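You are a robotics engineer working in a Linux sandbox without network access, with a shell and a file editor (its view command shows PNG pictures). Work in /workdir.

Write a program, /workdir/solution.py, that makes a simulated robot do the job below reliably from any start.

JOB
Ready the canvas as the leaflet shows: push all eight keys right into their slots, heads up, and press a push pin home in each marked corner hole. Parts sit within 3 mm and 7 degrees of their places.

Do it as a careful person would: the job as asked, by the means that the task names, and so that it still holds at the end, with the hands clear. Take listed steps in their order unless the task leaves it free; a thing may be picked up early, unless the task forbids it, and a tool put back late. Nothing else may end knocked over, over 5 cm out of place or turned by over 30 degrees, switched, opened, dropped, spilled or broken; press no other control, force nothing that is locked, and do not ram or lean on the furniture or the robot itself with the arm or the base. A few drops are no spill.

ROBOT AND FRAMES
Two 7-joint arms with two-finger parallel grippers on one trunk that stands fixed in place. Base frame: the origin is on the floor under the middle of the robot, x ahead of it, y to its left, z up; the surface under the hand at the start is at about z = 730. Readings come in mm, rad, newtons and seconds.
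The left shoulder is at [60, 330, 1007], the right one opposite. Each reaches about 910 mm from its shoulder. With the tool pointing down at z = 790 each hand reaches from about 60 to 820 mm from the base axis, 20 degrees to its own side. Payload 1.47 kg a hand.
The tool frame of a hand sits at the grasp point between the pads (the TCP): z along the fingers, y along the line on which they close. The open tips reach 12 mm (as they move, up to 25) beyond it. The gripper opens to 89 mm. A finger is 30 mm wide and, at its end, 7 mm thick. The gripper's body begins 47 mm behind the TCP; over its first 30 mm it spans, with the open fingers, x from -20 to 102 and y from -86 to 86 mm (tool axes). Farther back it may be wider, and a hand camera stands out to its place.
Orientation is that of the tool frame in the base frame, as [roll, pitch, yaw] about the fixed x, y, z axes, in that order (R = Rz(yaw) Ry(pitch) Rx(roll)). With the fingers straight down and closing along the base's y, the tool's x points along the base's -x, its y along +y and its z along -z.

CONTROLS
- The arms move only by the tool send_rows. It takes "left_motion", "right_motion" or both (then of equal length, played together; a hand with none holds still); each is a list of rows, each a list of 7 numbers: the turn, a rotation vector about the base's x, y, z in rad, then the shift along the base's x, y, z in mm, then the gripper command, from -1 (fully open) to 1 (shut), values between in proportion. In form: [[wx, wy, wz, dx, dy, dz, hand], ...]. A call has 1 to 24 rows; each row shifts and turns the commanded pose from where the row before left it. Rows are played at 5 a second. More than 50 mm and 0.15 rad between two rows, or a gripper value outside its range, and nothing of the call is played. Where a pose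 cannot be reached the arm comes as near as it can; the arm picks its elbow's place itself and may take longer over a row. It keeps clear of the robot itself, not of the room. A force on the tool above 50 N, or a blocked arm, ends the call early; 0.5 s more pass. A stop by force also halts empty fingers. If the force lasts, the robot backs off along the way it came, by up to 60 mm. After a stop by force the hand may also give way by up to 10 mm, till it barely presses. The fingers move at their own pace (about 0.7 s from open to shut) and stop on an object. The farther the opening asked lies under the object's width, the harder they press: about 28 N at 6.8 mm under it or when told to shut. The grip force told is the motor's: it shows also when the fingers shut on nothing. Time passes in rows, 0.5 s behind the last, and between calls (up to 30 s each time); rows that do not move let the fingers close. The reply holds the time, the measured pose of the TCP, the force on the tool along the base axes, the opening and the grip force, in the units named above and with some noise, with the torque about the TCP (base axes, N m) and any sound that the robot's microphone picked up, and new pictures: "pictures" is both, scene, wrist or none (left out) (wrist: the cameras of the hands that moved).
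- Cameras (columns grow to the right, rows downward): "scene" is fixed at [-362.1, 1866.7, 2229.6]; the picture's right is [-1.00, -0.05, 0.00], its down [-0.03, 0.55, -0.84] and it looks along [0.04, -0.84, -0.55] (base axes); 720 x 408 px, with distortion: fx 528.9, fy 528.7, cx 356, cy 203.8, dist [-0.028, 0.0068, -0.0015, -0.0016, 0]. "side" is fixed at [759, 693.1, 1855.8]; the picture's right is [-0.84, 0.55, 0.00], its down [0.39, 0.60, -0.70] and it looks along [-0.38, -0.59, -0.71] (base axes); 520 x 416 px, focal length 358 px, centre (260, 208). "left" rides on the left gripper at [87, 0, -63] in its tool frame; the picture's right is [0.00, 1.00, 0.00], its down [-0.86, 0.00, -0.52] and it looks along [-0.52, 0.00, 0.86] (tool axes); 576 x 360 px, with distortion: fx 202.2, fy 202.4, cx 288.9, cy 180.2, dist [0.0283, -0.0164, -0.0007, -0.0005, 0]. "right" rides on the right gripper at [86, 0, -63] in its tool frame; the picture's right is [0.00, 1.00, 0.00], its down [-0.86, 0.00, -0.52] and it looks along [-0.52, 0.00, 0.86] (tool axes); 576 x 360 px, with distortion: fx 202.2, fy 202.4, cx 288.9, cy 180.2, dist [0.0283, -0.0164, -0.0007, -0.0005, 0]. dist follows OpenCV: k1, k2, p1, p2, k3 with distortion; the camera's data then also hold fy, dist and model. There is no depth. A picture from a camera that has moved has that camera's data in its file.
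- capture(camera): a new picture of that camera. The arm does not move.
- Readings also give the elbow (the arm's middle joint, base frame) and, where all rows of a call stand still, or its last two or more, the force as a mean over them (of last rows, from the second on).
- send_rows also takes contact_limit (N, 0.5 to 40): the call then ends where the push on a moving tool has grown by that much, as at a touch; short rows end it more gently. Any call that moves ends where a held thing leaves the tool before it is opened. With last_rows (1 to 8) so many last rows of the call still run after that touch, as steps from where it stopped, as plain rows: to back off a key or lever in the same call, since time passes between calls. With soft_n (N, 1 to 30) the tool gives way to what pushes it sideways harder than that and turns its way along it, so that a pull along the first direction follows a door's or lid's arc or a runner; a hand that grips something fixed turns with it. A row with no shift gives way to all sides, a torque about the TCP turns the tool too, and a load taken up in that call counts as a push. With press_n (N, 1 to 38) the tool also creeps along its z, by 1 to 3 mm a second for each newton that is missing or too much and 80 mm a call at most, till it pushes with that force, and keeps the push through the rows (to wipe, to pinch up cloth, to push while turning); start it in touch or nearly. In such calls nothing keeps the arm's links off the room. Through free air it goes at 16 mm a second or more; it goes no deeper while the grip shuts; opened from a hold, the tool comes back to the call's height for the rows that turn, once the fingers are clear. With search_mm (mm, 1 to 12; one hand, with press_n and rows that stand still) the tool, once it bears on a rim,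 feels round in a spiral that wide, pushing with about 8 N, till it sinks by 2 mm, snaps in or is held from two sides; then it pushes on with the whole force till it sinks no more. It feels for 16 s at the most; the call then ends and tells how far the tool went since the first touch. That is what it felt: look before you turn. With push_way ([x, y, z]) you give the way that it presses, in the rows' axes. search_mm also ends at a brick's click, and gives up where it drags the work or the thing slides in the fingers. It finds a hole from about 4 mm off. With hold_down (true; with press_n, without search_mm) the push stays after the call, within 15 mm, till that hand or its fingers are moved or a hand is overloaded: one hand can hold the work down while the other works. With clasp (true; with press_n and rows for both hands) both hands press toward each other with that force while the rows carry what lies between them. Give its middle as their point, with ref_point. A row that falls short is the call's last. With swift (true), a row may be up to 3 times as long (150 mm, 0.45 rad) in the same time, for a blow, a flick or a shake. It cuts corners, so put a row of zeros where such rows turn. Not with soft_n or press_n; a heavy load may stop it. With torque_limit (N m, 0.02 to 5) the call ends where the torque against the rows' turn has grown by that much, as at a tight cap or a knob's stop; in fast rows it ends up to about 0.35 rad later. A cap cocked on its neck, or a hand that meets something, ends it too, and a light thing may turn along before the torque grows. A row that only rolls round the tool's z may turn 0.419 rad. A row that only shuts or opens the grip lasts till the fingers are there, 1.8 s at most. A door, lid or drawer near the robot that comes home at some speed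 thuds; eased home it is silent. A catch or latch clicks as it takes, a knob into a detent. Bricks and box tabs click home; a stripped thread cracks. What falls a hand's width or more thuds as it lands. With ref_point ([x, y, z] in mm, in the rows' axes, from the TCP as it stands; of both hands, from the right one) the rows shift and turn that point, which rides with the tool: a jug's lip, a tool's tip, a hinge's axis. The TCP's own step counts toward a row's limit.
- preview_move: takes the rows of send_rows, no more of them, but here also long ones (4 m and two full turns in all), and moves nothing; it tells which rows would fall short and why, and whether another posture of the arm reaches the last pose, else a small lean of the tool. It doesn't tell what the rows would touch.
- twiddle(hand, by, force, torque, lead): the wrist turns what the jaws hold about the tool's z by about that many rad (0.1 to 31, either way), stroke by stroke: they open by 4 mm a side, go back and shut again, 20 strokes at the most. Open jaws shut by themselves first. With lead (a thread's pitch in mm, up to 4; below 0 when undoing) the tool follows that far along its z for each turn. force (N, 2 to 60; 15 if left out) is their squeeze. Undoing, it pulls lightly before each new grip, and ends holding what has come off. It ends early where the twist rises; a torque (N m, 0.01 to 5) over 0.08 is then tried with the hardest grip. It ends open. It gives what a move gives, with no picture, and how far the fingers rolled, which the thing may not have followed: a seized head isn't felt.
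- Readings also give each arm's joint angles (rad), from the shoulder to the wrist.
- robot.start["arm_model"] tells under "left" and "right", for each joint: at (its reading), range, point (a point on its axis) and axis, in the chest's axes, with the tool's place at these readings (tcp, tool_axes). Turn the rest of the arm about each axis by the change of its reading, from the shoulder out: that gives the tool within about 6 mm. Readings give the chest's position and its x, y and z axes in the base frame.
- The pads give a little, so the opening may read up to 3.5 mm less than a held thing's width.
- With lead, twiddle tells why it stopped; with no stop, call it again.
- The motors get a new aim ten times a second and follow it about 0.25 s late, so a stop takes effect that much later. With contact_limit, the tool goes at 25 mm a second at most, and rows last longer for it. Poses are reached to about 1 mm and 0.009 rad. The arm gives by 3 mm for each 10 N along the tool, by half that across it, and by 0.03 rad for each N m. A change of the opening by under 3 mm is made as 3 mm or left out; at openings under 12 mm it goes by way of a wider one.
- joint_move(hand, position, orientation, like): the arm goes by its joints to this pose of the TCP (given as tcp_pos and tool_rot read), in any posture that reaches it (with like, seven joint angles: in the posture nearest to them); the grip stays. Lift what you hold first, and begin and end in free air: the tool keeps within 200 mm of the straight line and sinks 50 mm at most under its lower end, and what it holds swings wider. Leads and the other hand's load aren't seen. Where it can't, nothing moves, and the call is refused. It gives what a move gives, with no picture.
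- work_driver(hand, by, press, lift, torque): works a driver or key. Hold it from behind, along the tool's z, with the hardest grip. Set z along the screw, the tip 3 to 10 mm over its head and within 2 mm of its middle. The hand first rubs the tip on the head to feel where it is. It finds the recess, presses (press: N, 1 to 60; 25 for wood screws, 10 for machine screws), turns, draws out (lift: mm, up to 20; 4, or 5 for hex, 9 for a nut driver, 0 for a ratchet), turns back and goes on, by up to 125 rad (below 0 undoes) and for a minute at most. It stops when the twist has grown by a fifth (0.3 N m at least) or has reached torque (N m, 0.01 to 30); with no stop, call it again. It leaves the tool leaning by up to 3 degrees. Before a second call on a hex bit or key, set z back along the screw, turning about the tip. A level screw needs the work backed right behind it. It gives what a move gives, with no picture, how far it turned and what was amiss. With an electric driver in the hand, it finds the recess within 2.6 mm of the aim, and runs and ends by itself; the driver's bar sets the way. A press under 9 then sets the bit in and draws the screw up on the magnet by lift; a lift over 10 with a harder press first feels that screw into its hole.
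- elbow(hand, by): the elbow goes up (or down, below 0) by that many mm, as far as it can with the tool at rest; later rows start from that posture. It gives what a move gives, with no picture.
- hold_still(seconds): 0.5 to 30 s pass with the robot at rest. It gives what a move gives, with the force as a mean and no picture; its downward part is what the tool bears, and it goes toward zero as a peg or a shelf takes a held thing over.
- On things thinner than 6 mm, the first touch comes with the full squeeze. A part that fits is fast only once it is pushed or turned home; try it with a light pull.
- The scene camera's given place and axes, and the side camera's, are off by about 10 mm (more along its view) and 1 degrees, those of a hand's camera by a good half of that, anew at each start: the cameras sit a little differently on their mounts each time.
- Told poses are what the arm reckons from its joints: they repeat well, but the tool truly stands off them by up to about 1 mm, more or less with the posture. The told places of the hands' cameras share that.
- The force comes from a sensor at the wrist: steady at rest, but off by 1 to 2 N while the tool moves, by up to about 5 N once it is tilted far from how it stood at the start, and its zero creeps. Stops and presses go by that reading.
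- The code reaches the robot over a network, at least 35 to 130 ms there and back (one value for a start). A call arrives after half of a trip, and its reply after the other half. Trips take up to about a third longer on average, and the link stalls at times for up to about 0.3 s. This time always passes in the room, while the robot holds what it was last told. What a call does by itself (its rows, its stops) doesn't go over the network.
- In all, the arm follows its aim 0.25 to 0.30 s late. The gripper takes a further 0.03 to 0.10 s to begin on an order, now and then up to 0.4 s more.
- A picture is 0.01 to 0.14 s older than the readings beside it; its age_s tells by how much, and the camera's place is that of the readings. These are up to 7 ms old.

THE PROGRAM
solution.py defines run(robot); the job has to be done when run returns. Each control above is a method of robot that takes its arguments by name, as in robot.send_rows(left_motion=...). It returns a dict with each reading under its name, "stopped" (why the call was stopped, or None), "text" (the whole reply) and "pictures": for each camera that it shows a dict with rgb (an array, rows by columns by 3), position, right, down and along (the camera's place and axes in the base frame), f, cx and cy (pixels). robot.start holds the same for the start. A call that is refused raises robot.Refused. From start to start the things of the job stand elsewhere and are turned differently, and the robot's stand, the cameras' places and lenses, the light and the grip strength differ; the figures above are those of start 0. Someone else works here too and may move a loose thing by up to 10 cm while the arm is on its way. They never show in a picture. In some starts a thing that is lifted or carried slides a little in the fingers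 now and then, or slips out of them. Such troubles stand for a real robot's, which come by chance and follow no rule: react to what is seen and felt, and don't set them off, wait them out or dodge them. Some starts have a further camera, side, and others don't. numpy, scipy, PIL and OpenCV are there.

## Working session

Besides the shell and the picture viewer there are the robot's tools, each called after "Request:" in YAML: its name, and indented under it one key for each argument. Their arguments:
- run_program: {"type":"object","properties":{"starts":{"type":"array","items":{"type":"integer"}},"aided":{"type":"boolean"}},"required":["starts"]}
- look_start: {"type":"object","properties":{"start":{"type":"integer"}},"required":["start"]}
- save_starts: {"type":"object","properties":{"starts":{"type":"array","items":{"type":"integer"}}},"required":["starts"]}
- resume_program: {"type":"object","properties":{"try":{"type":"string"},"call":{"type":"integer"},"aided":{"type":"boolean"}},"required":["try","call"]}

Start 0 reads:
clock: 0.0
left_tcp_pos: [445.0, 261.9, 1055.5]
left_tool_rot: [3.142, 0.0, -3.142]
left_wrist_force: [0.0, 0.0, 0.0]
left_torque: [0.0, 0.0, 0.0]
left_width: 88.8
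left_grasp_force: 0.1
left_joint angles: [1.199, -0.483, -0.82, 2.079, -0.351, 1.415, -2.646]
left_elbow: [57.8, 441.0, 1282.9]
right_tcp_pos: [445.9, -123.8, 1060.0]
right_tool_rot: [3.142, 0.0, 3.14]
right_wrist_force: [0.0, 0.0, 0.0]
right_torque: [0.0, 0.0, 0.0]
right_width: 88.8
right_grasp_force: 0.0
right_joint angles: [0.81, -0.148, -0.295, 1.929, -0.044, 1.356, -2.613]
right_elbow: [74.9, -336.0, 1303.9]
chest position: [-0.1, 0.1, 1006.9]
chest axes: [[1.0, -0.0004, 0.0], [0.0004, 1.0, 0.0], [0.0, 0.0, 1.0]]
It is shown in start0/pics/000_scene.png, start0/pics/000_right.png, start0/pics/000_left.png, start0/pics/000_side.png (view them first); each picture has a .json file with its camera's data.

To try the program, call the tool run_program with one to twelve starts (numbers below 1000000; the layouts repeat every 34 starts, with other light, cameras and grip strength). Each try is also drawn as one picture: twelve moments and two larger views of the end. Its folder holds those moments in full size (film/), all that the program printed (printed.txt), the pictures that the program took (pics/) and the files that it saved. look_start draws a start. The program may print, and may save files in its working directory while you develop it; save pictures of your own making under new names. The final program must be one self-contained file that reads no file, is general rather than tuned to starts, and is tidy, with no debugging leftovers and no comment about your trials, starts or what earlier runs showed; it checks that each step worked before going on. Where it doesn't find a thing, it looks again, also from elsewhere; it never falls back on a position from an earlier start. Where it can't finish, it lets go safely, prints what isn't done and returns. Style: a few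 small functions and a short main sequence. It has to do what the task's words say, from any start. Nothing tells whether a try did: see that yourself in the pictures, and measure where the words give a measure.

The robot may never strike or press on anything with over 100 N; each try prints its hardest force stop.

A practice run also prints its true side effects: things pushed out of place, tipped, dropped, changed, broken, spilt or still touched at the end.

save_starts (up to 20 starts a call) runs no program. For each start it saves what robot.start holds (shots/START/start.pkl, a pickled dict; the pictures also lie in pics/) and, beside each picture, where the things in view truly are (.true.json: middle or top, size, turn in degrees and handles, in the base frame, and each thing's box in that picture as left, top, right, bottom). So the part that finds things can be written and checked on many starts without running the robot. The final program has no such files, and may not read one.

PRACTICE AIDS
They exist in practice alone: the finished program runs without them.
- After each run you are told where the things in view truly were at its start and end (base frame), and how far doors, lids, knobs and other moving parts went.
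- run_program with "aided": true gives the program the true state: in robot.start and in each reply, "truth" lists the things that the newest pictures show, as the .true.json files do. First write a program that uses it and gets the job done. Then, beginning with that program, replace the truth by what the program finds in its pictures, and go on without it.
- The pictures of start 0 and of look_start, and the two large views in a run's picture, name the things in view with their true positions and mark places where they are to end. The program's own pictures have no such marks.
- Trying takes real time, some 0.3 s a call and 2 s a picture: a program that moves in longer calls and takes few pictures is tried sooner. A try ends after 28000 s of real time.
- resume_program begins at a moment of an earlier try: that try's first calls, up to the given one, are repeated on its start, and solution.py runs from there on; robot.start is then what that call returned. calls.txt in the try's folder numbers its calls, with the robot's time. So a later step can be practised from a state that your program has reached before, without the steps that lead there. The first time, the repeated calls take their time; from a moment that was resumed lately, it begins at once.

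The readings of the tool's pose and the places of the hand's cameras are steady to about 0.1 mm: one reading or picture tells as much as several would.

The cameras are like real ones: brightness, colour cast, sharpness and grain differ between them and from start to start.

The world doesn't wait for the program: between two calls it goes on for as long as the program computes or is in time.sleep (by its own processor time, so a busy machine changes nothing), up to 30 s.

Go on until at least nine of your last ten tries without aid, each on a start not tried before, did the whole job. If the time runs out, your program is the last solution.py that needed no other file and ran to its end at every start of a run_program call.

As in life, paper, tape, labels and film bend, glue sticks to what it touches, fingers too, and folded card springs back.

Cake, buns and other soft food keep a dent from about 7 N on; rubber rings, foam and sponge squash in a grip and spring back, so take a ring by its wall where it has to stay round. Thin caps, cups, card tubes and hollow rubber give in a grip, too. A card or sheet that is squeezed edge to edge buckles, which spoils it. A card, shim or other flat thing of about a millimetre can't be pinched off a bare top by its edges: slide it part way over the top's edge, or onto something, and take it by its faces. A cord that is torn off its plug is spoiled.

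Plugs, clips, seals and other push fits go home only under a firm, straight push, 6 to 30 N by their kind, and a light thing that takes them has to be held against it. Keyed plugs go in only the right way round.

```bash
cd /workdir; ls -laR . | head -50; cat start0/pics/*.json; nproc; free -g; python3 -c "import cv2, scipy, numpy; print(cv2.__version__, scipy.__version__, numpy.__version__)"
```

```text
.:
total 16
drwxr-xr-x  4 agent agent 4096 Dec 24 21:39 .
drwxr-xr-x 22 root  root  4096 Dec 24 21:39 ..
drwxr-xr-x  2 agent agent 4096 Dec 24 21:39 pics
drwxr-xr-x  3 agent agent 4096 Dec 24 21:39 start0

./pics:
total 8
drwxr-xr-x 2 agent agent 4096 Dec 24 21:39 .
drwxr-xr-x 4 agent agent 4096 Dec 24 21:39 ..

./start0:
total 12
drwxr-xr-x 3 agent agent 4096 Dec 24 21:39 .
drwxr-xr-x 4 agent agent 4096 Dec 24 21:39 ..
drwxr-xr-x 2 agent agent 4096 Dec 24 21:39 pics

./start0/pics:
total 1380
drwxr-xr-x 2 agent agent   4096 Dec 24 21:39 .
drwxr-xr-x 3 agent agent   4096 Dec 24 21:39 ..
-rw-r--r-- 1 agent agent    271 Jan  1  1970 000_left.json
-rw-r--r-- 1 agent agent 317453 Jan  1  1970 000_left.png
-rw-r--r-- 1 agent agent    275 Jan  1  1970 000_right.json
-rw-r--r-- 1 agent agent 250340 Jan  1  1970 000_right.png
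-rw-r--r-- 1 agent agent    277 Jan  1  1970 000_scene.json
-rw-r--r-- 1 agent agent 454076 Jan  1  1970 000_scene.png
-rw-r--r-- 1 agent agent    195 Jan  1  1970 000_side.json
-rw-r--r-- 1 agent agent 360152 Jan  1  1970 000_side.png
{"position": [358.4, 261.4, 1117.8], "right": [0.0021, 1.0, 0.0], "down": [0.8562, -0.0018, 0.5166], "along": [0.5166, -0.0011, -0.8562], "f": 202.2, "cx": 288.9, "cy": 180.2, "fy": 202.4, "dist": [0.0283, -0.0164, -0.0007, -0.0005, 0], "model": "radial", "age_s": 0.038}{"position": [360.0, -123.7, 1123.2], "right": [0.0023, 1.0, 0.0008], "down": [0.8569, -0.0023, 0.5156], "along": [0.5156, -0.0005, -0.8569], "f": 202.2, "cx": 288.9, "cy": 180.2, "fy": 202.4, "dist": [0.0283, -0.0164, -0.0007, -0.0005, 0], "model": "radial", "age_s": 0.025}{"position": [-362.1, 1866.7, 2229.6], "right": [-0.9989, -0.0462, 0.0], "down": [-0.0253, 0.5466, -0.837], "along": [0.0387, -0.8361, -0.5472], "f": 528.9, "cx": 356.0, "cy": 203.8, "fy": 528.7, "dist": [-0.028, 0.0068, -0.0015, -0.0016, 0], "model": "radial", "age_s": 0.032}{"position": [759.0, 693.1, 1855.8], "right": [-0.8369, 0.5473, 0.0], "down": [0.3913, 0.5984, -0.6992], "along": [-0.3827, -0.5851, -0.715], "f": 357.8, "cx": 260.0, "cy": 208.0, "age_s": 0.018}2
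               total        used        free      shared  buff/cache   available
Mem:               3           0           3           0           0           3
Swap:              0           0           0
4.12.0 1.16.1 2.3.5
```

View /workdir/start0/pics/000_scene.png

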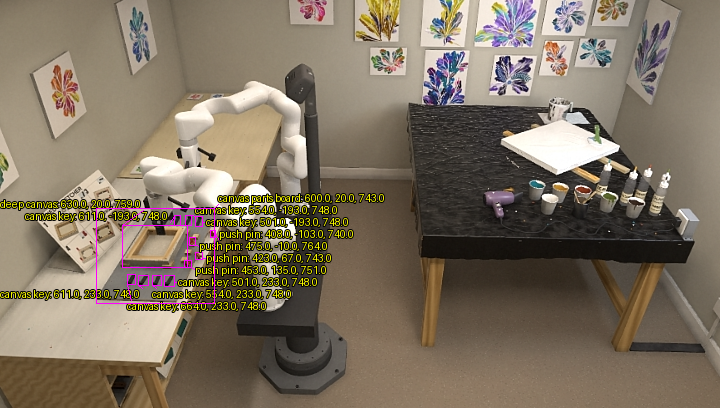

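View /workdir/start0/pics/000_right.png

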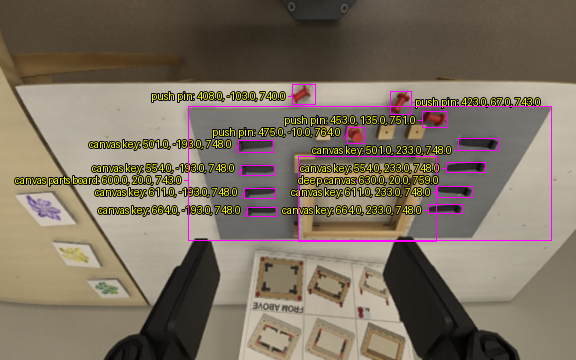

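View /workdir/start0/pics/000_left.png

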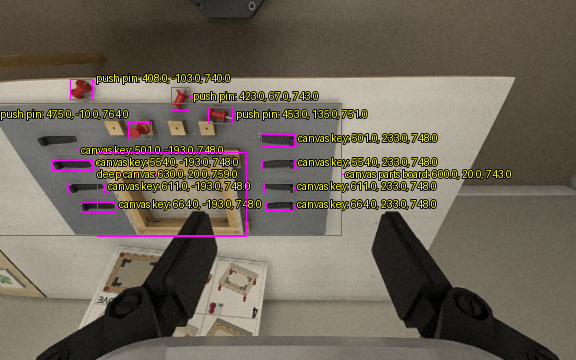

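View /workdir/start0/pics/000_side.png

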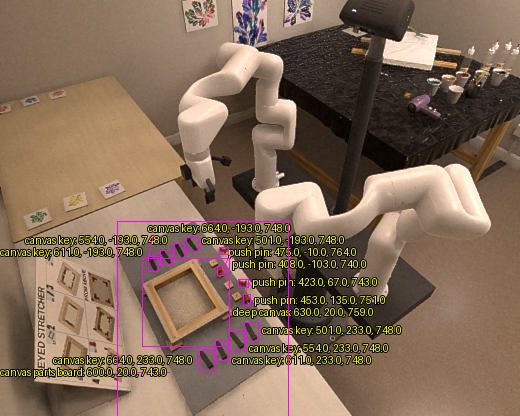

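Request:
save_starts:
  starts: [0,1,2,3,4,5,6,7,8,9,10,11,12,13,14,15,16,17,18,19]

```text
shots/0: start.pkl, pics/000_scene.true.json, pics/000_right.true.json, pics/000_left.true.json, pics/000_side.true.json
shots/1: start.pkl, pics/000_scene.true.json, pics/000_right.true.json, pics/000_left.true.json, pics/000_side.true.json
shots/2: start.pkl, pics/000_scene.true.json, pics/000_right.true.json, pics/000_left.true.json, pics/000_side.true.json
shots/3: start.pkl, pics/000_scene.true.json, pics/000_right.true.json, pics/000_left.true.json, pics/000_side.true.json
shots/4: start.pkl, pics/000_scene.true.json, pics/000_right.true.json, pics/000_left.true.json, pics/000_side.true.json
shots/5: start.pkl, pics/000_scene.true.json, pics/000_right.true.json, pics/000_left.true.json, pics/000_side.true.json
shots/6: start.pkl, pics/000_scene.true.json, pics/000_right.true.json, pics/000_left.true.json, pics/000_side.true.json
shots/7: start.pkl, pics/000_scene.true.json, pics/000_right.true.json, pics/000_left.true.json, pics/000_side.true.json
shots/8: start.pkl, pics/000_scene.true.json, pics/000_right.true.json, pics/000_left.true.json, pics/000_side.true.json
shots/9: start.pkl, pics/000_scene.true.json, pics/000_right.true.json, pics/000_left.true.json, pics/000_side.true.json
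shots/10: start.pkl, pics/000_scene.true.json, pics/000_right.true.json, pics/000_left.true.json, pics/000_side.true.json
shots/11: start.pkl, pics/000_scene.true.json, pics/000_right.true.json, pics/000_left.true.json, pics/000_side.true.json
shots/12: start.pkl, pics/000_scene.true.json, pics/000_right.true.json, pics/000_left.true.json, pics/000_side.true.json
shots/13: start.pkl, pics/000_scene.true.json, pics/000_right.true.json, pics/000_left.true.json, pics/000_side.true.json
shots/14: start.pkl, pics/000_scene.true.json, pics/000_right.true.json, pics/000_left.true.json, pics/000_side.true.json
shots/15: start.pkl, pics/000_scene.true.json, pics/000_right.true.json, pics/000_left.true.json, pics/000_side.true.json
shots/16: start.pkl, pics/000_scene.true.json, pics/000_right.true.json, pics/000_left.true.json, pics/000_side.true.json
shots/17: start.pkl, pics/000_scene.true.json, pics/000_right.true.json, pics/000_left.true.json, pics/000_side.true.json
shots/18: start.pkl, pics/000_scene.true.json, pics/000_right.true.json, pics/000_left.true.json, pics/000_side.true.json
shots/19: start.pkl, pics/000_scene.true.json, pics/000_right.true.json, pics/000_left.true.json, pics/000_side.true.json
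```

Request:
look_start:
  start: 1

```text
clock: 0.0
left_tcp_pos: [348.5, 304.8, 1099.0]
left_tool_rot: [3.142, 0.002, 3.141]
left_wrist_force: [0.0, 0.0, 0.0]
left_torque: [0.0, 0.0, 0.0]
left_width: 88.9
left_grasp_force: 0.1
left_joint angles: [1.545, -1.133, -0.693, 2.149, -0.667, 1.929, -2.206]
left_elbow: [86.9, 579.1, 1168.0]
right_tcp_pos: [459.8, -51.1, 1021.2]
right_tool_rot: [3.141, 0.0, -3.141]
right_wrist_force: [0.0, 0.0, 0.0]
right_torque: [0.0, 0.0, 0.0]
right_width: 88.9
right_grasp_force: 0.1
right_joint angles: [0.545, 0.031, 0.066, 1.848, -0.002, 1.262, -2.531]
right_elbow: [111.1, -295.2, 1298.0]
chest position: [-0.1, -0.0, 1006.9]
chest axes: [[1.0, -0.0004, 0.0], [0.0004, 1.0, 0.0], [0.0, 0.0, 1.0]]
pictures: runs/002_start1/pics/000_scene.png, runs/002_start1/pics/000_right.png, runs/002_start1/pics/000_left.png, runs/002_start1/pics/000_side.png
```

Request:
save_starts:
  starts: [20,21,22,23,24,25,26,27,28,29,30,31,32,33]

```text
shots/20: start.pkl, pics/000_scene.true.json, pics/000_right.true.json, pics/000_left.true.json, pics/000_side.true.json
shots/21: start.pkl, pics/000_scene.true.json, pics/000_right.true.json, pics/000_left.true.json, pics/000_side.true.json
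shots/22: start.pkl, pics/000_scene.true.json, pics/000_right.true.json, pics/000_left.true.json, pics/000_side.true.json
shots/23: start.pkl, pics/000_scene.true.json, pics/000_right.true.json, pics/000_left.true.json, pics/000_side.true.json
shots/24: start.pkl, pics/000_scene.true.json, pics/000_right.true.json, pics/000_left.true.json, pics/000_side.true.json
shots/25: start.pkl, pics/000_scene.true.json, pics/000_right.true.json, pics/000_left.true.json, pics/000_side.true.json
shots/26: start.pkl, pics/000_scene.true.json, pics/000_right.true.json, pics/000_left.true.json, pics/000_side.true.json
shots/27: start.pkl, pics/000_scene.true.json, pics/000_right.true.json, pics/000_left.true.json, pics/000_side.true.json
shots/28: start.pkl, pics/000_scene.true.json, pics/000_right.true.json, pics/000_left.true.json, pics/000_side.true.json
shots/29: start.pkl, pics/000_scene.true.json, pics/000_right.true.json, pics/000_left.true.json, pics/000_side.true.json
shots/30: start.pkl, pics/000_scene.true.json, pics/000_right.true.json, pics/000_left.true.json, pics/000_side.true.json
shots/31: start.pkl, pics/000_scene.true.json, pics/000_right.true.json, pics/000_left.true.json, pics/000_side.true.json
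shots/32: start.pkl, pics/000_scene.true.json, pics/000_right.true.json, pics/000_left.true.json, pics/000_side.true.json
shots/33: start.pkl, pics/000_scene.true.json, pics/000_right.true.json, pics/000_left.true.json, pics/000_side.true.json
```

```bash
cd /workdir; ls shots/0 shots/0/pics; cat shots/0/pics/000_left.true.json; echo; python3 -c "
import pickle
s=pickle.load(open('shots/0/start.pkl','rb'))
for k,v in s.items():
    if k=='pictures':
        for c,p in v.items(): print(c,{a:(b.shape if a=='rgb' else b) for a,b in p.items()})
    else: print(k,repr(v))
"
```

```text
shots/0:
pics
start.pkl

shots/0/pics:
000_left.json
000_left.png
000_left.true.json
000_right.json
000_right.png
000_right.true.json
000_scene.json
000_scene.png
000_scene.true.json
000_side.json
000_side.png
000_side.true.json
{"time_s": 0.0, "things": [{"name": "canvas key", "centre": [501.0, 233.0, 748.0], "size": [66.0, 16.0, 15.0], "yaw": -94.0, "tilt": 0, "foot_top_z": [741.0, 755.0], "box": [261, 134, 294, 146]}, {"name": "canvas key", "centre": [501.0, -193.0, 748.0], "size": [66.0, 16.0, 15.0], "yaw": 93.0, "tilt": 0, "foot_top_z": [741.0, 755.0], "box": [37, 135, 77, 147]}, {"name": "canvas key", "centre": [554.0, 233.0, 748.0], "size": [66.0, 16.0, 15.0], "yaw": -85.0, "tilt": 0, "foot_top_z": [741.0, 755.0], "box": [262, 159, 294, 169]}, {"name": "canvas key", "centre": [554.0, -193.0, 748.0], "size": [66.0, 16.0, 15.0], "yaw": 88.0, "tilt": 0, "foot_top_z": [741.0, 755.0], "box": [52, 160, 92, 170]}, {"name": "canvas key", "centre": [611.0, 233.0, 748.0], "size": [66.0, 16.0, 15.0], "yaw": -94.0, "tilt": 0, "foot_top_z": [741.0, 755.0], "box": [264, 183, 293, 193]}, {"name": "canvas key", "centre": [611.0, -193.0, 748.0], "size": [66.0, 16.0, 15.0], "yaw": 93.0, "tilt": 0, "foot_top_z":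 [741.0, 755.0], "box": [68, 183, 104, 193]}, {"name": "canvas key", "centre": [664.0, 233.0, 748.0], "size": [66.0, 16.0, 15.0], "yaw": -85.0, "tilt": 0, "foot_top_z": [741.0, 755.0], "box": [266, 201, 293, 210]}, {"name": "canvas key", "centre": [664.0, -193.0, 748.0], "size": [66.0, 16.0, 15.0], "yaw": 88.0, "tilt": 0, "foot_top_z": [741.0, 755.0], "box": [81, 202, 115, 212]}, {"name": "push pin", "centre": [453.0, 135.0, 751.0], "size": [22.0, 22.0, 40.0], "yaw": -173.0, "tilt": 94, "foot_top_z": [737.0, 766.0], "box": [208, 107, 232, 123]}, {"name": "push pin", "centre": [423.0, 67.0, 743.0], "size": [22.0, 22.0, 40.0], "yaw": 156.0, "tilt": 69, "foot_top_z": [725.0, 761.0], "box": [171, 87, 189, 110]}, {"name": "push pin", "centre": [475.0, -10.0, 764.0], "size": [22.0, 22.0, 40.0], "yaw": -90.0, "tilt": 0, "foot_top_z": [744.0, 784.0], "box": [128, 122, 151, 139]}, {"name": "push pin", "centre": [408.0, -103.0, 740.0], "size": [22.0, 22.0, 40.0], "yaw": -126.0, "tilt": 94, "foot_top_z": [726.0, 755.0], "box": [70, 79, 92, 99]}, {"name": "deep canvas", "centre": [630.0, 20.0, 759.0], "size": [254.0, 203.0, 36.0], "yaw": -90.0, "tilt": 0, "foot_top_z": [741.0, 777.0], "box": [97, 152, 246, 236]}, {"name": "canvas parts board", "centre": [600.0, 20.0, 743.0], "size": [660.0, 330.0, 27.0], "yaw": -90.0, "tilt": 0, "foot_top_z": [730.0, 757.0], "box": [-12, 103, 341, 235]}]}
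stopped None
text 'clock: 0.0\nleft_tcp_pos: [445.0, 261.9, 1055.5]\nleft_tool_rot: [3.142, 0.0, -3.142]\nleft_wrist_force: [0.0, 0.0, 0.0]\nleft_torque: [0.0, 0.0, 0.0]\nleft_width: 88.8\nleft_grasp_force: 0.1\nleft_joint angles: [1.199, -0.483, -0.82, 2.079, -0.351, 1.415, -2.646]\nleft_elbow: [57.8, 441.0, 1282.9]\nright_tcp_pos: [445.9, -123.8, 1060.0]\nright_tool_rot: [3.142, 0.0, 3.14]\nright_wrist_force: [0.0, 0.0, 0.0]\nright_torque: [0.0, 0.0, 0.0]\nright_width: 88.8\nright_grasp_force: 0.0\nright_joint angles: [0.81, -0.148, -0.295, 1.929, -0.044, 1.356, -2.613]\nright_elbow: [74.9, -336.0, 1303.9]\nchest position: [-0.1, 0.1, 1006.9]\nchest axes: [[1.0, -0.0004, 0.0], [0.0004, 1.0, 0.0], [0.0, 0.0, 1.0]]'
clock 0.0
left_tcp_pos [445.0, 261.9, 1055.5]
left_tool_rot [3.142, 0.0, -3.142]
left_wrist_force [0.0, 0.0, 0.0]
left_torque [0.0, 0.0, 0.0]
left_width 88.8
left_grasp_force 0.1
left_joint angles [1.199, -0.483, -0.82, 2.079, -0.351, 1.415, -2.646]
left_elbow [57.8, 441.0, 1282.9]
right_tcp_pos [445.9, -123.8, 1060.0]
right_tool_rot [3.142, 0.0, 3.14]
right_wrist_force [0.0, 0.0, 0.0]
right_torque [0.0, 0.0, 0.0]
right_width 88.8
right_grasp_force 0.0
right_joint angles [0.81, -0.148, -0.295, 1.929, -0.044, 1.356, -2.613]
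right_elbow [74.9, -336.0, 1303.9]
chest position [-0.1, 0.1, 1006.9]
chest axes [[1.0, -0.0004, 0.0], [0.0004, 1.0, 0.0], [0.0, 0.0, 1.0]]
scene {'position': array([-362.1, 1866.7, 2229.6]), 'right': array([-0.9989, -0.0462,  0.    ]), 'down': array([-0.0253,  0.5466, -0.837 ]), 'along': array([ 0.0387, -0.8361, -0.5472]), 'f': 528.9, 'cx': 356.0, 'cy': 203.8, 'fy': 528.7, 'dist': array([-0.028 ,  0.0068, -0.0015, -0.0016,  0.    ]), 'model': 'radial', 'age_s': 0.032, 'rgb': (408, 720, 3)}
right {'position': array([ 360. , -123.7, 1123.2]), 'right': array([2.3e-03, 1.0e+00, 8.0e-04]), 'down': array([ 0.8569, -0.0023,  0.5156]), 'along': array([ 5.156e-01, -5.000e-04, -8.569e-01]), 'f': 202.2, 'cx': 288.9, 'cy': 180.2, 'fy': 202.4, 'dist': array([ 0.0283, -0.0164, -0.0007, -0.0005,  0.    ]), 'model': 'radial', 'age_s': 0.025, 'rgb': (360, 576, 3)}
left {'position': array([ 358.4,  261.4, 1117.8]), 'right': array([0.0021, 1.    , 0.    ]), 'down': array([ 0.8562, -0.0018,  0.5166]), 'along': array([ 0.5166, -0.0011, -0.8562]), 'f': 202.2, 'cx': 288.9, 'cy': 180.2, 'fy': 202.4, 'dist': array([ 0.0283, -0.0164, -0.0007, -0.0005,  0.    ]), 'model': 'radial', 'age_s': 0.038, 'rgb': (360, 576, 3)}
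side {'position': array([ 759. ,  693.1, 1855.8]), 'right': array([-0.8369,  0.5473,  0.    ]), 'down': array([ 0.3913,  0.5984, -0.6992]), 'along': array([-0.3827, -0.5851, -0.715 ]), 'f': 357.8, 'cx': 260.0, 'cy': 208.0, 'age_s': 0.018, 'rgb': (416, 520, 3)}
arm_model {'left': {'at': [1.19869, -0.48293, -0.81961, 2.07869, -0.35046, 1.41581, -2.64592], 'range': [[-3.05433, 3.05433], [-2.02458, 2.05949], [-3.05433, 3.05433], [-0.05236, 3.15905], [-3.05433, 3.05433], [-1.65806, 3.10669], [-3.05433, 3.05433]], 'point': [[60.0, 330.0, 0.0], [60.0, 330.0, 0.0], [10.5, 456.8, 259.5], [57.8, 441.1, 276.1], [378.0, 298.2, 295.4], [378.0, 298.2, 295.4], [444.9, 261.9, 198.4]], 'axis': [[0.0, 0.0, -1.0], [0.9316, 0.3636, 0.0], [0.1688, -0.4326, -0.8856], [0.4005, 0.8511, -0.3394], [-0.869, 0.4703, 0.1538], [0.4759, 0.8795, -0.0002], [-0.0005, 0.0004, 1.0]], 'slides': [False, False, False, False, False, False, False], 'tcp': [444.9, 261.9, 48.6], 'tool_axes': [[-1.0, 0.0003, -0.0005], [0.0003, 1.0, -0.0004], [0.0005, -0.0004, -1.0]]}, 'right': {'at': [0.81053, -0.1487, -0.29496, 1.92876, -0.04363, 1.35577, -2.61311], 'range': [[-3.05433, 3.05433], [-2.02458, 2.05949], [-3.05433, 3.05433], [-0.05236, 3.15905], [-3.05433, 3.05433], [-1.65806, 3.10669], [-3.05433, 3.05433]], 'point': [[60.0, -330.0, 0.0], [60.0, -330.0, 0.0], [30.1, -361.5, 289.8], [75.4, -336.0, 297.2], [380.4, -162.0, 299.7], [380.4, -162.0, 299.7], [446.0, -123.7, 202.6]], 'axis': [[0.0, 0.0, 1.0], [-0.7247, 0.6891, 0.0], [-0.1021, -0.1074, 0.989], [-0.4952, 0.8677, 0.0431], [0.8438, 0.4922, -0.2137], [-0.5038, 0.8638, 0.0005], [-0.0005, 0.0003, -1.0]], 'slides': [False, False, False, False, False, False, False], 'tcp': [445.9, -123.7, 52.8], 'tool_axes': [[-1.0, 0.0005, 0.0005], [0.0005, 1.0, 0.0003], [-0.0005, 0.0003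, -1.0]]}}
```

```bash
cd /workdir; mkdir -p tools view; cat > tools/truth.py <<'E'
import json,glob,sys,pickle
def truth(s):
    out={}
    for f in sorted(glob.glob(f'/workdir/shots/{s}/pics/*.true.json')):
        for t in json.load(open(f))['things']:
            out[(t['name'],tuple(t['centre']))]=t
    return list(out.values())
if __name__=='__main__':
  for s in range(34):
    T=truth(s); st=pickle.load(open(f'/workdir/shots/{s}/start.pkl','rb'))
    print('==',s,list(st['pictures']),st['left_tcp_pos'],st['right_tcp_pos'])
    for n in ['canvas parts board','deep canvas']:
        for t in T:
            if t['name']==n: print('  ',n,t['centre'],t['size'],t['yaw'],t['foot_top_z'])
    print('   pins',[(t['centre'],t['yaw'],t['tilt']) for t in T if t['name']=='push pin'])
    print('   keys',[(t['centre'][:2],t['yaw'],t['tilt']) for t in T if t['name']=='canvas key'], set(tuple(t['size']) for t in T if t['name']=='canvas key'))
    print('   other',[t for t in T if t['name'] not in ('canvas key','push pin','deep canvas','canvas parts board')])
E
python3 tools/truth.py | sed 's/\.0//g'
```

```text
== 0 ['scene', 'right', 'left', 'side'] [445, 261.9, 1055.5] [445.9, -123.8, 1060]
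   canvas parts board [600, 20, 743] [660, 330, 27] -90 [730, 757]
   deep canvas [630, 20, 759] [254, 203, 36] -90 [741, 777]
   pins [([453, 135, 751], -173, 94), ([423, 67, 743], 156, 69), ([475, -10, 764], -90, 0), ([408, -103, 740], -126, 94)]
   keys [([501, 233], -94, 0), ([501, -193], 93, 0), ([554, 233], -85, 0), ([554, -193], 88, 0), ([611, 233], -94, 0), ([611, -193], 93, 0), ([664, 233], -85, 0), ([664, -193], 88, 0)] {(66, 16, 15)}
   other []
== 1 ['scene', 'right', 'left', 'side'] [348.5, 304.8, 1099] [459.8, -51.1, 1021.2]
   canvas parts board [550, 120, 743] [660, 330, 27] -90 [730, 757]
   deep canvas [580, 120, 759] [254, 203, 36] -90 [741, 777]
   pins [([376, 206, 743], -159, 69), ([425, 150, 764], -90, 0), ([425, 90, 764], -90, 0), ([394, 30, 750], 145, 108)]
   keys [([451, 333], -94, 0), ([451, -93], 93, 0), ([504, 333], -85, 0), ([505, -93], 88, 0), ([561, 333], -94, 0), ([561, -93], 93, 0), ([614, 333], -85, 0), ([615, -93], 88, 0)] {(66, 16, 15)}
   other []
== 2 ['scene', 'right', 'left', 'side'] [408.2, 217.9, 1035.7] [437.4, -152, 1045.4]
   canvas parts board [600, -30, 743] [660, 330, 27] -90 [730, 757]
   deep canvas [630, -30, 759] [254, 203, 36] -90 [741, 777]
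   pins [([496, 73, 752], -82, 95), ([475, 0, 764], -90, 0), ([475, -60, 764], -90, 0), ([425, -182, 743], 146, 69)]
   keys [([501, 183], -94, 0), ([470, -254], -175, 0), ([554, 183], -85, 0), ([554, -243], 88, 0), ([611, 183], -94, 0), ([611, -243], 93, 0), ([664, 183], -85, 0), ([664, -243], 88, 0)] {(66, 16, 15)}
   other []
== 3 ['scene', 'right', 'left', 'side'] [441.8, 137.7, 1053.6] [603.4, -244.7, 992.2]
   canvas parts board [600, -80, 743] [660, 330, 27] -90 [730, 757]
   deep canvas [630, -80, 759] [254, 203, 36] -90 [741, 777]
   pins [([432, -3, 748], -151, 121), ([475, -50, 764], -90, 0), ([475, -110, 764], -90, 0), ([425, -213, 743], -125, 68)]
   keys [([501, 133], -94, 0), ([481, -296], 122, 0), ([554, 133], -85, 0), ([554, -293], 88, 0), ([611, 133], -94, 0), ([611, -293], 93, 0), ([664, 133], -85, 0), ([664, -293], 88, 0)] {(66, 16, 15)}
   other [{'name': 'canvas leaflet', 'centre': [928, -54, 863], 'size': [420, 193, 265], 'yaw': -88, 'tilt': 0, 'foot_top_z': [730, 995], 'box': [28, 173, 120, 245]}]
== 4 ['scene', 'right', 'left', 'side'] [468.5, 222.2, 1026.8] [436.6, -155.1, 991.4]
   canvas parts board [550, -30, 743] [660, 330, 27] -90 [730, 757]
   deep canvas [580, -30, 759] [254, 203, 36] -90 [741, 777]
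   pins [([368, 72, 743], -161, 68), ([425, 0, 764], -90, 0), ([425, -60, 764], -90, 0), ([425, -115, 764], -90, 0)]
   keys [([451, 183], -94, 0), ([451, -243], 93, 0), ([504, 183], -85, 0), ([504, -243], 88, 0), ([561, 183], -94, 0), ([561, -243], 93, 0), ([638, 177], 80, 0), ([614, -243], 88, 0)] {(66, 16, 15)}
   other []
== 5 ['scene', 'right', 'left', 'side'] [457.9, 274.8, 1028.2] [441.4, -139.9, 1012]
   canvas parts board [550, 20, 743] [660, 330, 27] -90 [730, 757]
   deep canvas [580, 20, 759] [254, 203, 36] -90 [741, 777]
   pins [([407, 219, 751], 147, 94), ([425, 50, 764], -90, 0), ([425, -10, 764], -90, 0), ([425, -65, 764], -90, 0)]
   keys [([451, 233], -94, 0), ([451, -193], 93, 0), ([499, 253], 78, 0), ([504, -193], 88, 0), ([561, 233], -94, 0), ([561, -193], 93, 0), ([614, 233], -85, 0), ([614, -193], 88, 0)] {(66, 16, 15)}
   other []
== 6 ['scene', 'right', 'left', 'side'] [379.1, 265.2, 1092.1] [380.9, -91.6, 1065.5]
   canvas parts board [500, 70, 743] [660, 330, 27] -90 [730, 757]
   deep canvas [530, 70, 759] [254, 203, 36] -90 [741, 777]
   pins [([389, 195, 751], 52, 94), ([375, 100, 764], -90, 0), ([334, 26, 748], -174, 121), ([333, -23, 748], -165, 121)]
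   keys [([401, 283], -94, 0), ([401, -143], 93, 0), ([454, 283], -85, 0), ([454, -143], 88, 0), ([511, 283], -94, 0), ([511, -143], 93, 0), ([564, 283], -85, 0), ([564, -143], 88, 0)] {(66, 16, 15)}
   other []
== 7 ['scene', 'right', 'left', 'side'] [433.7, 252.6, 996.5] [416.5, -201.9, 1077.8]
   canvas parts board [450, -30, 743] [660, 330, 27] -90 [730, 757]
   deep canvas [480, -30, 759] [254, 203, 36] -90 [741, 777]
   pins [([293, 83, 751], -149, 94), ([325, 0, 764], -90, 0), ([325, -60, 764], -90, 0), ([273, -128, 743], 132, 69)]
   keys [([351, 183], -94, 0), ([351, -243], 93, 0), ([404, 183], -85, 0), ([404, -243], 88, 0), ([461, 183], -94, 0), ([461, -243], 93, 0), ([514, 183], -85, 0), ([514, -243], 88, 0)] {(66, 16, 15)}
   other [{'name': 'canvas leaflet', 'centre': [755, -161, 863], 'size': [420, 193, 265], 'yaw': -97, 'tilt': 0, 'foot_top_z': [730, 995], 'box': [16, 178, 100, 258]}]
== 8 ['scene', 'right', 'left', 'side'] [447.7, 415.8, 1035] [462.3, -21, 1004]
   canvas parts board [600, 120, 743] [660, 330, 27] -90 [730, 757]
   deep canvas [630, 120, 759] [254, 203, 36] -90 [741, 777]
   pins [([405, 174, 740], 150, 94), ([475, 150, 764], -90, 0), ([475, 90, 764], -90, 0), ([431, 30, 748], -172, 121)]
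   keys [([496, 344], 1, 0), ([501, -93], 93, 0), ([554, 333], -85, 0), ([555, -93], 88, 0), ([611, 333], -94, 0), ([611, -93], 93, 0), ([664, 333], -85, 0), ([665, -93], 88, 0)] {(66, 16, 15)}
   other []
== 9 ['scene', 'right', 'left', 'side'] [378.4, 98.5, 1087.9] [402.1, -229.8, 1042.6]
   canvas parts board [650, -80, 743] [660, 330, 27] -90 [730, 757]
   deep canvas [680, -80, 759] [254, 203, 36] -90 [741, 777]
   pins [([497, 13, 751], 153, 94), ([494, -43, 750], 175, 108), ([525, -110, 764], -90, 0), ([461, -198, 740], -161, 94)]
   keys [([551, 133], -94, 0), ([551, -293], 93, 0), ([604, 133], -85, 0), ([604, -293], 88, 0), ([661, 133], -94, 0), ([661, -293], 93, 0), ([714, 133], -85, 0), ([714, -293], 88, 0)] {(66, 16, 15)}
   other []
== 10 ['scene', 'right', 'left', 'side'] [351, 300.4, 1099.2] [548, -43.1, 1027.4]
   canvas parts board [550, 120, 743] [660, 330, 27] -90 [730, 757]
   deep canvas [580, 120, 759] [254, 203, 36] -90 [741, 777]
   pins [([425, 205, 764], -90, 0), ([425, 150, 764], -90, 0), ([425, 90, 764], -90, 0), ([433, 0, 751], 147, 94)]
   keys [([451, 333], -94, 0), ([451, -93], 93, 0), ([504, 333], -85, 0), ([505, -93], 88, 0), ([561, 333], -94, 0), ([561, -93], 93, 0), ([614, 333], -85, 0), ([620, -106], -24, 0)] {(66, 16, 15)}
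   other [{'name': 'canvas leaflet', 'centre': [898, 23, 863], 'size': [420, 193, 265], 'yaw': -85, 'tilt': 0, 'foot_top_z': [730, 995], 'box': [21, 168, 95, 228]}]
== 11 ['scene', 'right', 'left', 'side'] [399.4, 234.5, 1098.5] [481.6, -99.1, 1097.6]
   canvas parts board [550, 70, 743] [660, 330, 27] -90 [730, 757]
   deep canvas [580, 70, 759] [254, 203, 36] -90 [741, 777]
   pins [([409, 189, 751], -134, 94), ([425, 100, 764], -90, 0), ([425, 40, 764], -90, 0), ([395, -51, 751], 150, 94)]
   keys [([451, 283], -94, 0), ([451, -143], 93, 0), ([504, 283], -85, 0), ([504, -143], 88, 0), ([561, 283], -94, 0), ([561, -143], 93, 0), ([614, 283], -85, 0), ([614, -143], 88, 0)] {(66, 16, 15)}
   other []
== 12 ['scene', 'right', 'left', 'side'] [484.3, 365.2, 1069.6] [387.3, -58.4, 1061.4]
   canvas parts board [600, 120, 743] [660, 330, 27] -90 [730, 757]
   deep canvas [630, 120, 759] [254, 203, 36] -90 [741, 777]
   pins [([459, 236, 751], 156, 94), ([418, 177, 740], 138, 94), ([475, 90, 764], -90, 0), ([434, -6, 748], -152, 121)]
   keys [([501, 333], -94, 0), ([501, -93], 93, 0), ([554, 333], -85, 0), ([555, -93], 88, 0), ([611, 333], -94, 0), ([611, -93], 93, 0), ([678, 317], -159, 0), ([665, -93], 88, 0)] {(66, 16, 15)}
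   other []
== 13 ['scene', 'right', 'left', 'side'] [421, 374.4, 1012.3] [462.6, -7, 992.1]
   canvas parts board [450, 120, 743] [660, 330, 27] -90 [730, 757]
   deep canvas [480, 120, 759] [254, 203, 36] -90 [741, 777]
   pins [([257, 245, 740], 161, 94), ([325, 150, 764], -90, 0), ([325, 90, 764], -90, 0), ([268, 40, 750], -168, 180)]
   keys [([351, 333], -94, 0), ([351, -93], 93, 0), ([404, 333], -85, 0), ([405, -93], 88, 0), ([461, 333], -94, 0), ([461, -93], 93, 0), ([514, 333], -85, 0), ([515, -93], 88, 0)] {(66, 16, 15)}
   other [{'name': 'canvas leaflet', 'centre': [752, 75, 863], 'size': [420, 193, 265], 'yaw': -87, 'tilt': 0, 'foot_top_z': [730, 995], 'box': [18, 178, 96, 239]}]
== 14 ['scene', 'right', 'left', 'side'] [441.8, 350.1, 1032.3] [454.2, -91, 997.4]
   canvas parts board [600, 70, 743] [660, 330, 27] -90 [730, 757]
   deep canvas [630, 70, 759] [254, 203, 36] -90 [741, 777]
   pins [([406, 202, 740], -171, 94), ([475, 100, 764], -90, 0), ([475, 40, 764], -90, 0), ([441, -21, 751], -134, 94)]
   keys [([501, 283], -94, 0), ([501, -143], 93, 0), ([554, 283], -85, 0), ([554, -143], 88, 0), ([611, 283], -94, 0), ([611, -143], 93, 0), ([664, 283], -85, 0), ([664, -143], 88, 0)] {(66, 16, 15)}
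   other []
== 15 ['scene', 'right', 'left', 'side'] [415.8, 203.4, 1033.7] [440.6, -142.9, 1046]
   canvas parts board [650, 20, 743] [660, 330, 27] -90 [730, 757]
   deep canvas [680, 20, 759] [254, 203, 36] -90 [741, 777]
   pins [([474, 147, 743], -171, 69), ([525, 50, 764], -90, 0), ([525, -10, 764], -90, 0), ([503, -98, 752], -172, 95)]
   keys [([551, 233], -94, 0), ([551, -193], 93, 0), ([604, 233], -85, 0), ([604, -193], 88, 0), ([661, 233], -94, 0), ([661, -193], 93, 0), ([714, 233], -85, 0), ([714, -193], 88, 0)] {(66, 16, 15)}
   other []
== 16 ['scene', 'right', 'left', 'side'] [421.9, 189.3, 1072.7] [434.4, -158.6, 1029]
   canvas parts board [500, -30, 743] [660, 330, 27] -90 [730, 757]
   deep canvas [530, -30, 759] [254, 203, 36] -90 [741, 777]
   pins [([344, 56, 751], -176, 94), ([375, 0, 764], -90, 0), ([325, -73, 743], -171, 69), ([370, -180, 751], -45, 94)]
   keys [([401, 183], -94, 0), ([401, -243], 93, 0), ([454, 183], -85, 0), ([454, -243], 88, 0), ([511, 183], -94, 0), ([511, -243], 93, 0), ([564, 183], -85, 0), ([564, -243], 88, 0)] {(66, 16, 15)}
   other [{'name': 'canvas leaflet', 'centre': [819, -139, 863], 'size': [420, 193, 265], 'yaw': -81, 'tilt': 0, 'foot_top_z': [730, 995], 'box': [27, 170, 90, 241]}]
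== 17 ['scene', 'right', 'left', 'side'] [408.2, 339.9, 1026.9] [458.6, -61.8, 1028.9]
   canvas parts board [500, 120, 743] [660, 330, 27] -90 [730, 757]
   deep canvas [530, 120, 759] [254, 203, 36] -90 [741, 777]
   pins [([365, 266, 751], 137, 94), ([375, 150, 764], -90, 0), ([375, 90, 764], -90, 0), ([377, -3, 751], -95, 94)]
   keys [([401, 333], -94, 0), ([401, -93], 93, 0), ([454, 333], -85, 0), ([455, -93], 88, 0), ([511, 333], -94, 0), ([511, -93], 93, 0), ([564, 333], -85, 0), ([565, -93], 88, 0)] {(66, 16, 15)}
   other [{'name': 'canvas leaflet', 'centre': [808, 38, 863], 'size': [420, 193, 265], 'yaw': -92, 'tilt': 0, 'foot_top_z': [730, 995], 'box': [280, 367, 405, 416]}]
== 18 ['scene', 'right', 'left', 'side'] [400.7, 232.4, 1034.2] [445.8, -125.9, 1050.5]
   canvas parts board [650, -30, 743] [660, 330, 27] -90 [730, 757]
   deep canvas [680, -30, 759] [254, 203, 36] -90 [741, 777]
   pins [([459, 82, 740], 116, 94), ([470, 13, 743], 172, 68), ([481, -69, 748], 151, 121), ([525, -115, 764], -90, 0)]
   keys [([551, 183], -94, 0), ([509, -246], 112, 0), ([604, 183], -85, 0), ([604, -243], 88, 0), ([661, 183], -94, 0), ([661, -243], 93, 0), ([714, 183], -85, 0), ([714, -243], 88, 0)] {(66, 16, 15)}
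   other []
== 19 ['scene', 'right', 'left', 'side'] [374.3, 272.4, 1098.3] [451.7, -102, 988.8]
   canvas parts board [500, 20, 743] [660, 330, 27] -90 [730, 757]
   deep canvas [530, 20, 759] [254, 203, 36] -90 [741, 777]
   pins [([356, 224, 751], -176, 94), ([375, 50, 764], -90, 0), ([375, -10, 764], -90, 0), ([333, -50, 748], 171, 121)]
   keys [([401, 233], -94, 0), ([401, -193], 93, 0), ([454, 233], -85, 0), ([454, -193], 88, 0), ([511, 233], -94, 0), ([511, -193], 93, 0), ([564, 233], -85, 0), ([564, -193], 88, 0)] {(66, 16, 15)}
   other []
== 20 ['scene', 'right', 'left', 'side'] [366.8, 283.8, 1093.2] [446, -123.6, 1033.7]
   canvas parts board [450, 20, 743] [660, 330, 27] -90 [730, 757]
   deep canvas [480, 20, 759] [254, 203, 36] -90 [741, 777]
   pins [([325, 105, 764], -90, 0), ([325, 50, 764], -90, 0), ([325, -10, 764], -90, 0), ([274, -148, 743], 170, 68)]
   keys [([351, 233], -94, 0), ([351, -193], 93, 0), ([409, 251], 98, 0), ([404, -193], 88, 0), ([461, 233], -94, 0), ([461, -193], 93, 0), ([514, 233], -85, 0), ([520, -196], 34, 0)] {(66, 16, 15)}
   other [{'name': 'canvas leaflet', 'centre': [763, -41, 863], 'size': [420, 193, 265], 'yaw': -85, 'tilt': 0, 'foot_top_z': [730, 995], 'box': [113, 313, 228, 416]}]
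== 21 ['scene', 'right', 'left', 'side'] [444.7, 368.4, 1004.2] [462, -21.5, 990.2]
   canvas parts board [550, 120, 743] [660, 330, 27] -90 [730, 757]
   deep canvas [580, 120, 759] [254, 203, 36] -90 [741, 777]
   pins [([394, 213, 751], -172, 94), ([425, 150, 764], -90, 0), ([425, 90, 764], -90, 0), ([426, -25, 751], -107, 94)]
   keys [([383, 336], -9, 20), ([451, -93], 93, 0), ([504, 333], -85, 0), ([505, -93], 88, 0), ([561, 333], -94, 0), ([561, -93], 93, 0), ([614, 333], -85, 0), ([615, -93], 88, 0)] {(66, 16, 15)}
   other [{'name': 'canvas leaflet', 'centre': [848, 138, 863], 'size': [420, 193, 265], 'yaw': -92, 'tilt': 0, 'foot_top_z': [730, 995], 'box': [8, 181, 97, 264]}]
== 22 ['scene', 'right', 'left', 'side'] [397.8, 236.6, 1037.3] [445.4, -127.2, 1017.1]
   canvas parts board [600, 20, 743] [660, 330, 27] -90 [730, 757]
   deep canvas [630, 20, 759] [254, 203, 36] -90 [741, 777]
   pins [([462, 157, 751], 113, 94), ([444, 55, 750], 173, 108), ([475, -10, 764], -90, 0), ([454, -45, 751], -24, 94)]
   keys [([429, 239], -173, 0), ([501, -193], 93, 0), ([554, 233], -85, 0), ([554, -193], 88, 0), ([611, 233], -94, 0), ([611, -193], 93, 0), ([664, 233], -85, 0), ([664, -193], 88, 0)] {(66, 16, 15)}
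   other []
== 23 ['scene', 'right', 'left', 'side'] [394.5, 241.8, 1055.2] [454.6, -87.8, 997.7]
   canvas parts board [500, 20, 743] [660, 330, 27] -90 [730, 757]
   deep canvas [530, 20, 759] [254, 203, 36] -90 [741, 777]
   pins [([333, 152, 748], 162, 121), ([375, 50, 764], -90, 0), ([375, -10, 764], -90, 0), ([345, -119, 751], 22, 94)]
   keys [([367, 236], -96, 0), ([401, -193], 93, 0), ([454, 233], -85, 0), ([454, -193], 88, 0), ([511, 233], -94, 0), ([511, -193], 93, 0), ([564, 233], -85, 0), ([564, -193], 88, 0)] {(66, 16, 15)}
   other [{'name': 'canvas leaflet', 'centre': [843, -73, 863], 'size': [420, 193, 265], 'yaw': -93, 'tilt': 0, 'foot_top_z': [730, 995], 'box': [23, 176, 117, 261]}]
== 24 ['scene', 'right', 'left', 'side'] [389.4, 250, 1098.4] [381.2, -88.6, 1089.1]
   canvas parts board [500, 20, 743] [660, 330, 27] -90 [730, 757]
   deep canvas [530, 20, 759] [254, 203, 36] -90 [741, 777]
   pins [([354, 153, 751], 152, 94), ([375, 50, 764], -90, 0), ([375, -10, 764], -90, 0), ([325, -132, 741], -122, 97)]
   keys [([401, 233], -94, 0), ([401, -193], 93, 0), ([454, 233], -85, 0), ([455, -193], 88, 0), ([511, 233], -94, 0), ([511, -193], 93, 0), ([564, 233], -85, 0), ([565, -193], 88, 0)] {(66, 16, 15)}
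   other []
== 25 ['scene', 'right', 'left', 'side'] [431.2, 167.9, 1055.4] [439, -145.6, 1051.1]
   canvas parts board [600, -30, 743] [660, 330, 27] -90 [730, 757]
   deep canvas [630, -30, 759] [254, 203, 36] -90 [741, 777]
   pins [([449, 88, 751], 31, 94), ([475, 0, 764], -90, 0), ([475, -60, 764], -90, 0), ([457, -192, 751], 144, 94)]
   keys [([464, 199], 150, 0), ([501, -243], 93, 0), ([554, 183], -85, 0), ([554, -243], 88, 0), ([611, 183], -94, 0), ([611, -243], 93, 0), ([664, 183], -85, 0), ([664, -243], 88, 0)] {(66, 16, 15)}
   other []
== 26 ['scene', 'right', 'left', 'side'] [419.6, 195.3, 1011.2] [382.6, -84.5, 1056]
   canvas parts board [600, 20, 743] [660, 330, 27] -90 [730, 757]
   deep canvas [630, 20, 759] [254, 203, 36] -90 [741, 777]
   pins [([488, 136, 751], 18, 94), ([475, 50, 764], -90, 0), ([475, -10, 764], -90, 0), ([484, -119, 751], -129, 94)]
   keys [([501, 233], -94, 0), ([478, -198], 149, 0), ([554, 233], -85, 0), ([555, -193], 88, 0), ([611, 233], -94, 0), ([611, -193], 93, 0), ([664, 233], -85, 0), ([665, -193], 88, 0)] {(66, 16, 15)}
   other []
== 27 ['scene', 'right', 'left', 'side'] [273.4, 668.8, 1096.6] [461.3, -35.9, 1021.1]
   canvas parts board [500, 70, 743] [660, 330, 27] -90 [730, 757]
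   deep canvas [530, 70, 759] [254, 203, 36] -90 [741, 777]
   pins [([314, 224, 740], 157, 94), ([375, 100, 764], -90, 0), ([375, 40, 764], -90, 0), ([361, 9, 751], 131, 94)]
   keys [([315, 279], -83, 90), ([401, -143], 93, 0), ([454, 283], -85, 0), ([455, -143], 88, 0), ([511, 283], -94, 0), ([511, -143], 93, 0), ([564, 283], -85, 0), ([565, -143], 88, 0)] {(66, 16, 15)}
   other [{'name': 'canvas leaflet', 'centre': [810, 77, 863], 'size': [420, 193, 265], 'yaw': -82, 'tilt': 0, 'foot_top_z': [730, 995], 'box': [28, 175, 97, 236]}]
== 28 ['scene', 'right', 'left', 'side'] [456.7, 277.1, 1032.7] [381.9, -88.3, 1082.6]
   canvas parts board [650, 20, 743] [660, 330, 27] -90 [730, 757]
   deep canvas [680, 20, 759] [254, 203, 36] -90 [741, 777]
   pins [([531, 140, 751], -127, 94), ([525, 50, 764], -90, 0), ([525, -10, 764], -90, 0), ([544, -83, 752], 159, 95)]
   keys [([551, 233], -94, 0), ([551, -193], 93, 0), ([604, 233], -85, 0), ([605, -193], 88, 0), ([661, 233], -94, 0), ([661, -193], 93, 0), ([714, 233], -85, 0), ([715, -193], 88, 0)] {(66, 16, 15)}
   other []
== 29 ['scene', 'right', 'left', 'side'] [424.5, 346.4, 1002.8] [462.1, -23.7, 1053.2]
   canvas parts board [500, 70, 743] [660, 330, 27] -90 [730, 757]
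   deep canvas [530, 70, 759] [254, 203, 36] -90 [741, 777]
   pins [([372, 191, 751], -171, 94), ([375, 100, 764], -90, 0), ([351, 35, 755], 160, 105), ([339, -61, 751], -133, 94)]
   keys [([401, 283], -94, 0), ([390, -158], -58, 0), ([454, 283], -85, 0), ([454, -143], 88, 0), ([511, 283], -94, 0), ([511, -143], 93, 0), ([564, 283], -85, 0), ([564, -143], 88, 0)] {(66, 16, 15)}
   other []
== 30 ['scene', 'right', 'left', 'side'] [434.1, 311.1, 1025] [495.9, -92.3, 1056.1]
   canvas parts board [450, 20, 743] [660, 330, 27] -90 [730, 757]
   deep canvas [480, 20, 759] [254, 203, 36] -90 [741, 777]
   pins [([284, 152, 748], 155, 121), ([297, 65, 751], 135, 94), ([262, -18, 740], 26, 94), ([290, -118, 751], 121, 94)]
   keys [([314, 244], 35, 0), ([351, -193], 93, 0), ([404, 233], -85, 0), ([404, -193], 88, 0), ([461, 233], -94, 0), ([461, -193], 93, 0), ([552, 207], -22, 0), ([514, -193], 88, 0)] {(66, 16, 15)}
   other [{'name': 'canvas leaflet', 'centre': [783, 118, 863], 'size': [420, 193, 265], 'yaw': -102, 'tilt': 0, 'foot_top_z': [730, 995], 'box': [393, 212, 504, 311]}]
== 31 ['scene', 'right', 'left', 'side'] [443.1, 132.9, 1027.2] [412.6, -209.4, 1093.9]
   canvas parts board [650, -80, 743] [660, 330, 27] -90 [730, 757]
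   deep canvas [680, -80, 759] [254, 203, 36] -90 [741, 777]
   pins [([503, 90, 752], 164, 95), ([525, -50, 764], -90, 0), ([525, -110, 764], -90, 0), ([474, -167, 743], 123, 67)]
   keys [([551, 133], -94, 0), ([551, -293], 93, 0), ([604, 133], -85, 0), ([604, -293], 88, 0), ([661, 133], -94, 0), ([661, -293], 93, 0), ([714, 133], -85, 0), ([714, -293], 88, 0)] {(66, 16, 15)}
   other []
== 32 ['scene', 'right', 'left', 'side'] [275.3, 667.7, 1028.1] [380.7, -90.5, 1085.6]
   canvas parts board [500, 70, 743] [660, 330, 27] -90 [730, 757]
   deep canvas [530, 70, 759] [254, 203, 36] -90 [741, 777]
   pins [([375, 155, 764], -90, 0), ([375, 100, 764], -90, 0), ([375, 40, 764], -90, 0), ([343, -55, 751], 144, 94)]
   keys [([401, 283], -94, 0), ([368, -147], 44, 0), ([454, 283], -85, 0), ([455, -143], 88, 0), ([511, 283], -94, 0), ([511, -143], 93, 0), ([564, 283], -85, 0), ([565, -143], 88, 0)] {(66, 16, 15)}
   other []
== 33 ['scene', 'right', 'left', 'side'] [486.5, 385.7, 1031.3] [385.5, -70.5, 1052.2]
   canvas parts board [500, 70, 743] [660, 330, 27] -90 [730, 757]
   deep canvas [530, 70, 759] [254, 203, 36] -90 [741, 777]
   pins [([349, 230, 751], -99, 94), ([375, 100, 764], -90, 0), ([343, 26, 751], -156, 94), ([375, -15, 764], -90, 0)]
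   keys [([401, 283], -94, 0), ([401, -143], 93, 0), ([454, 283], -85, 0), ([454, -143], 88, 0), ([511, 283], -94, 0), ([511, -143], 93, 0), ([564, 283], -85, 0), ([564, -143], 88, 0)] {(66, 16, 15)}
   other []
```

```bash
cd /workdir; python3 -c "
import cv2
a=cv2.imread('shots/0/pics/000_right.png'); cv2.imwrite('view/a.png',cv2.resize(a[60:,150:560],None,fx=3.5,fy=3.5,interpolation=cv2.INTER_CUBIC))
"
```

```text
(no output)
```

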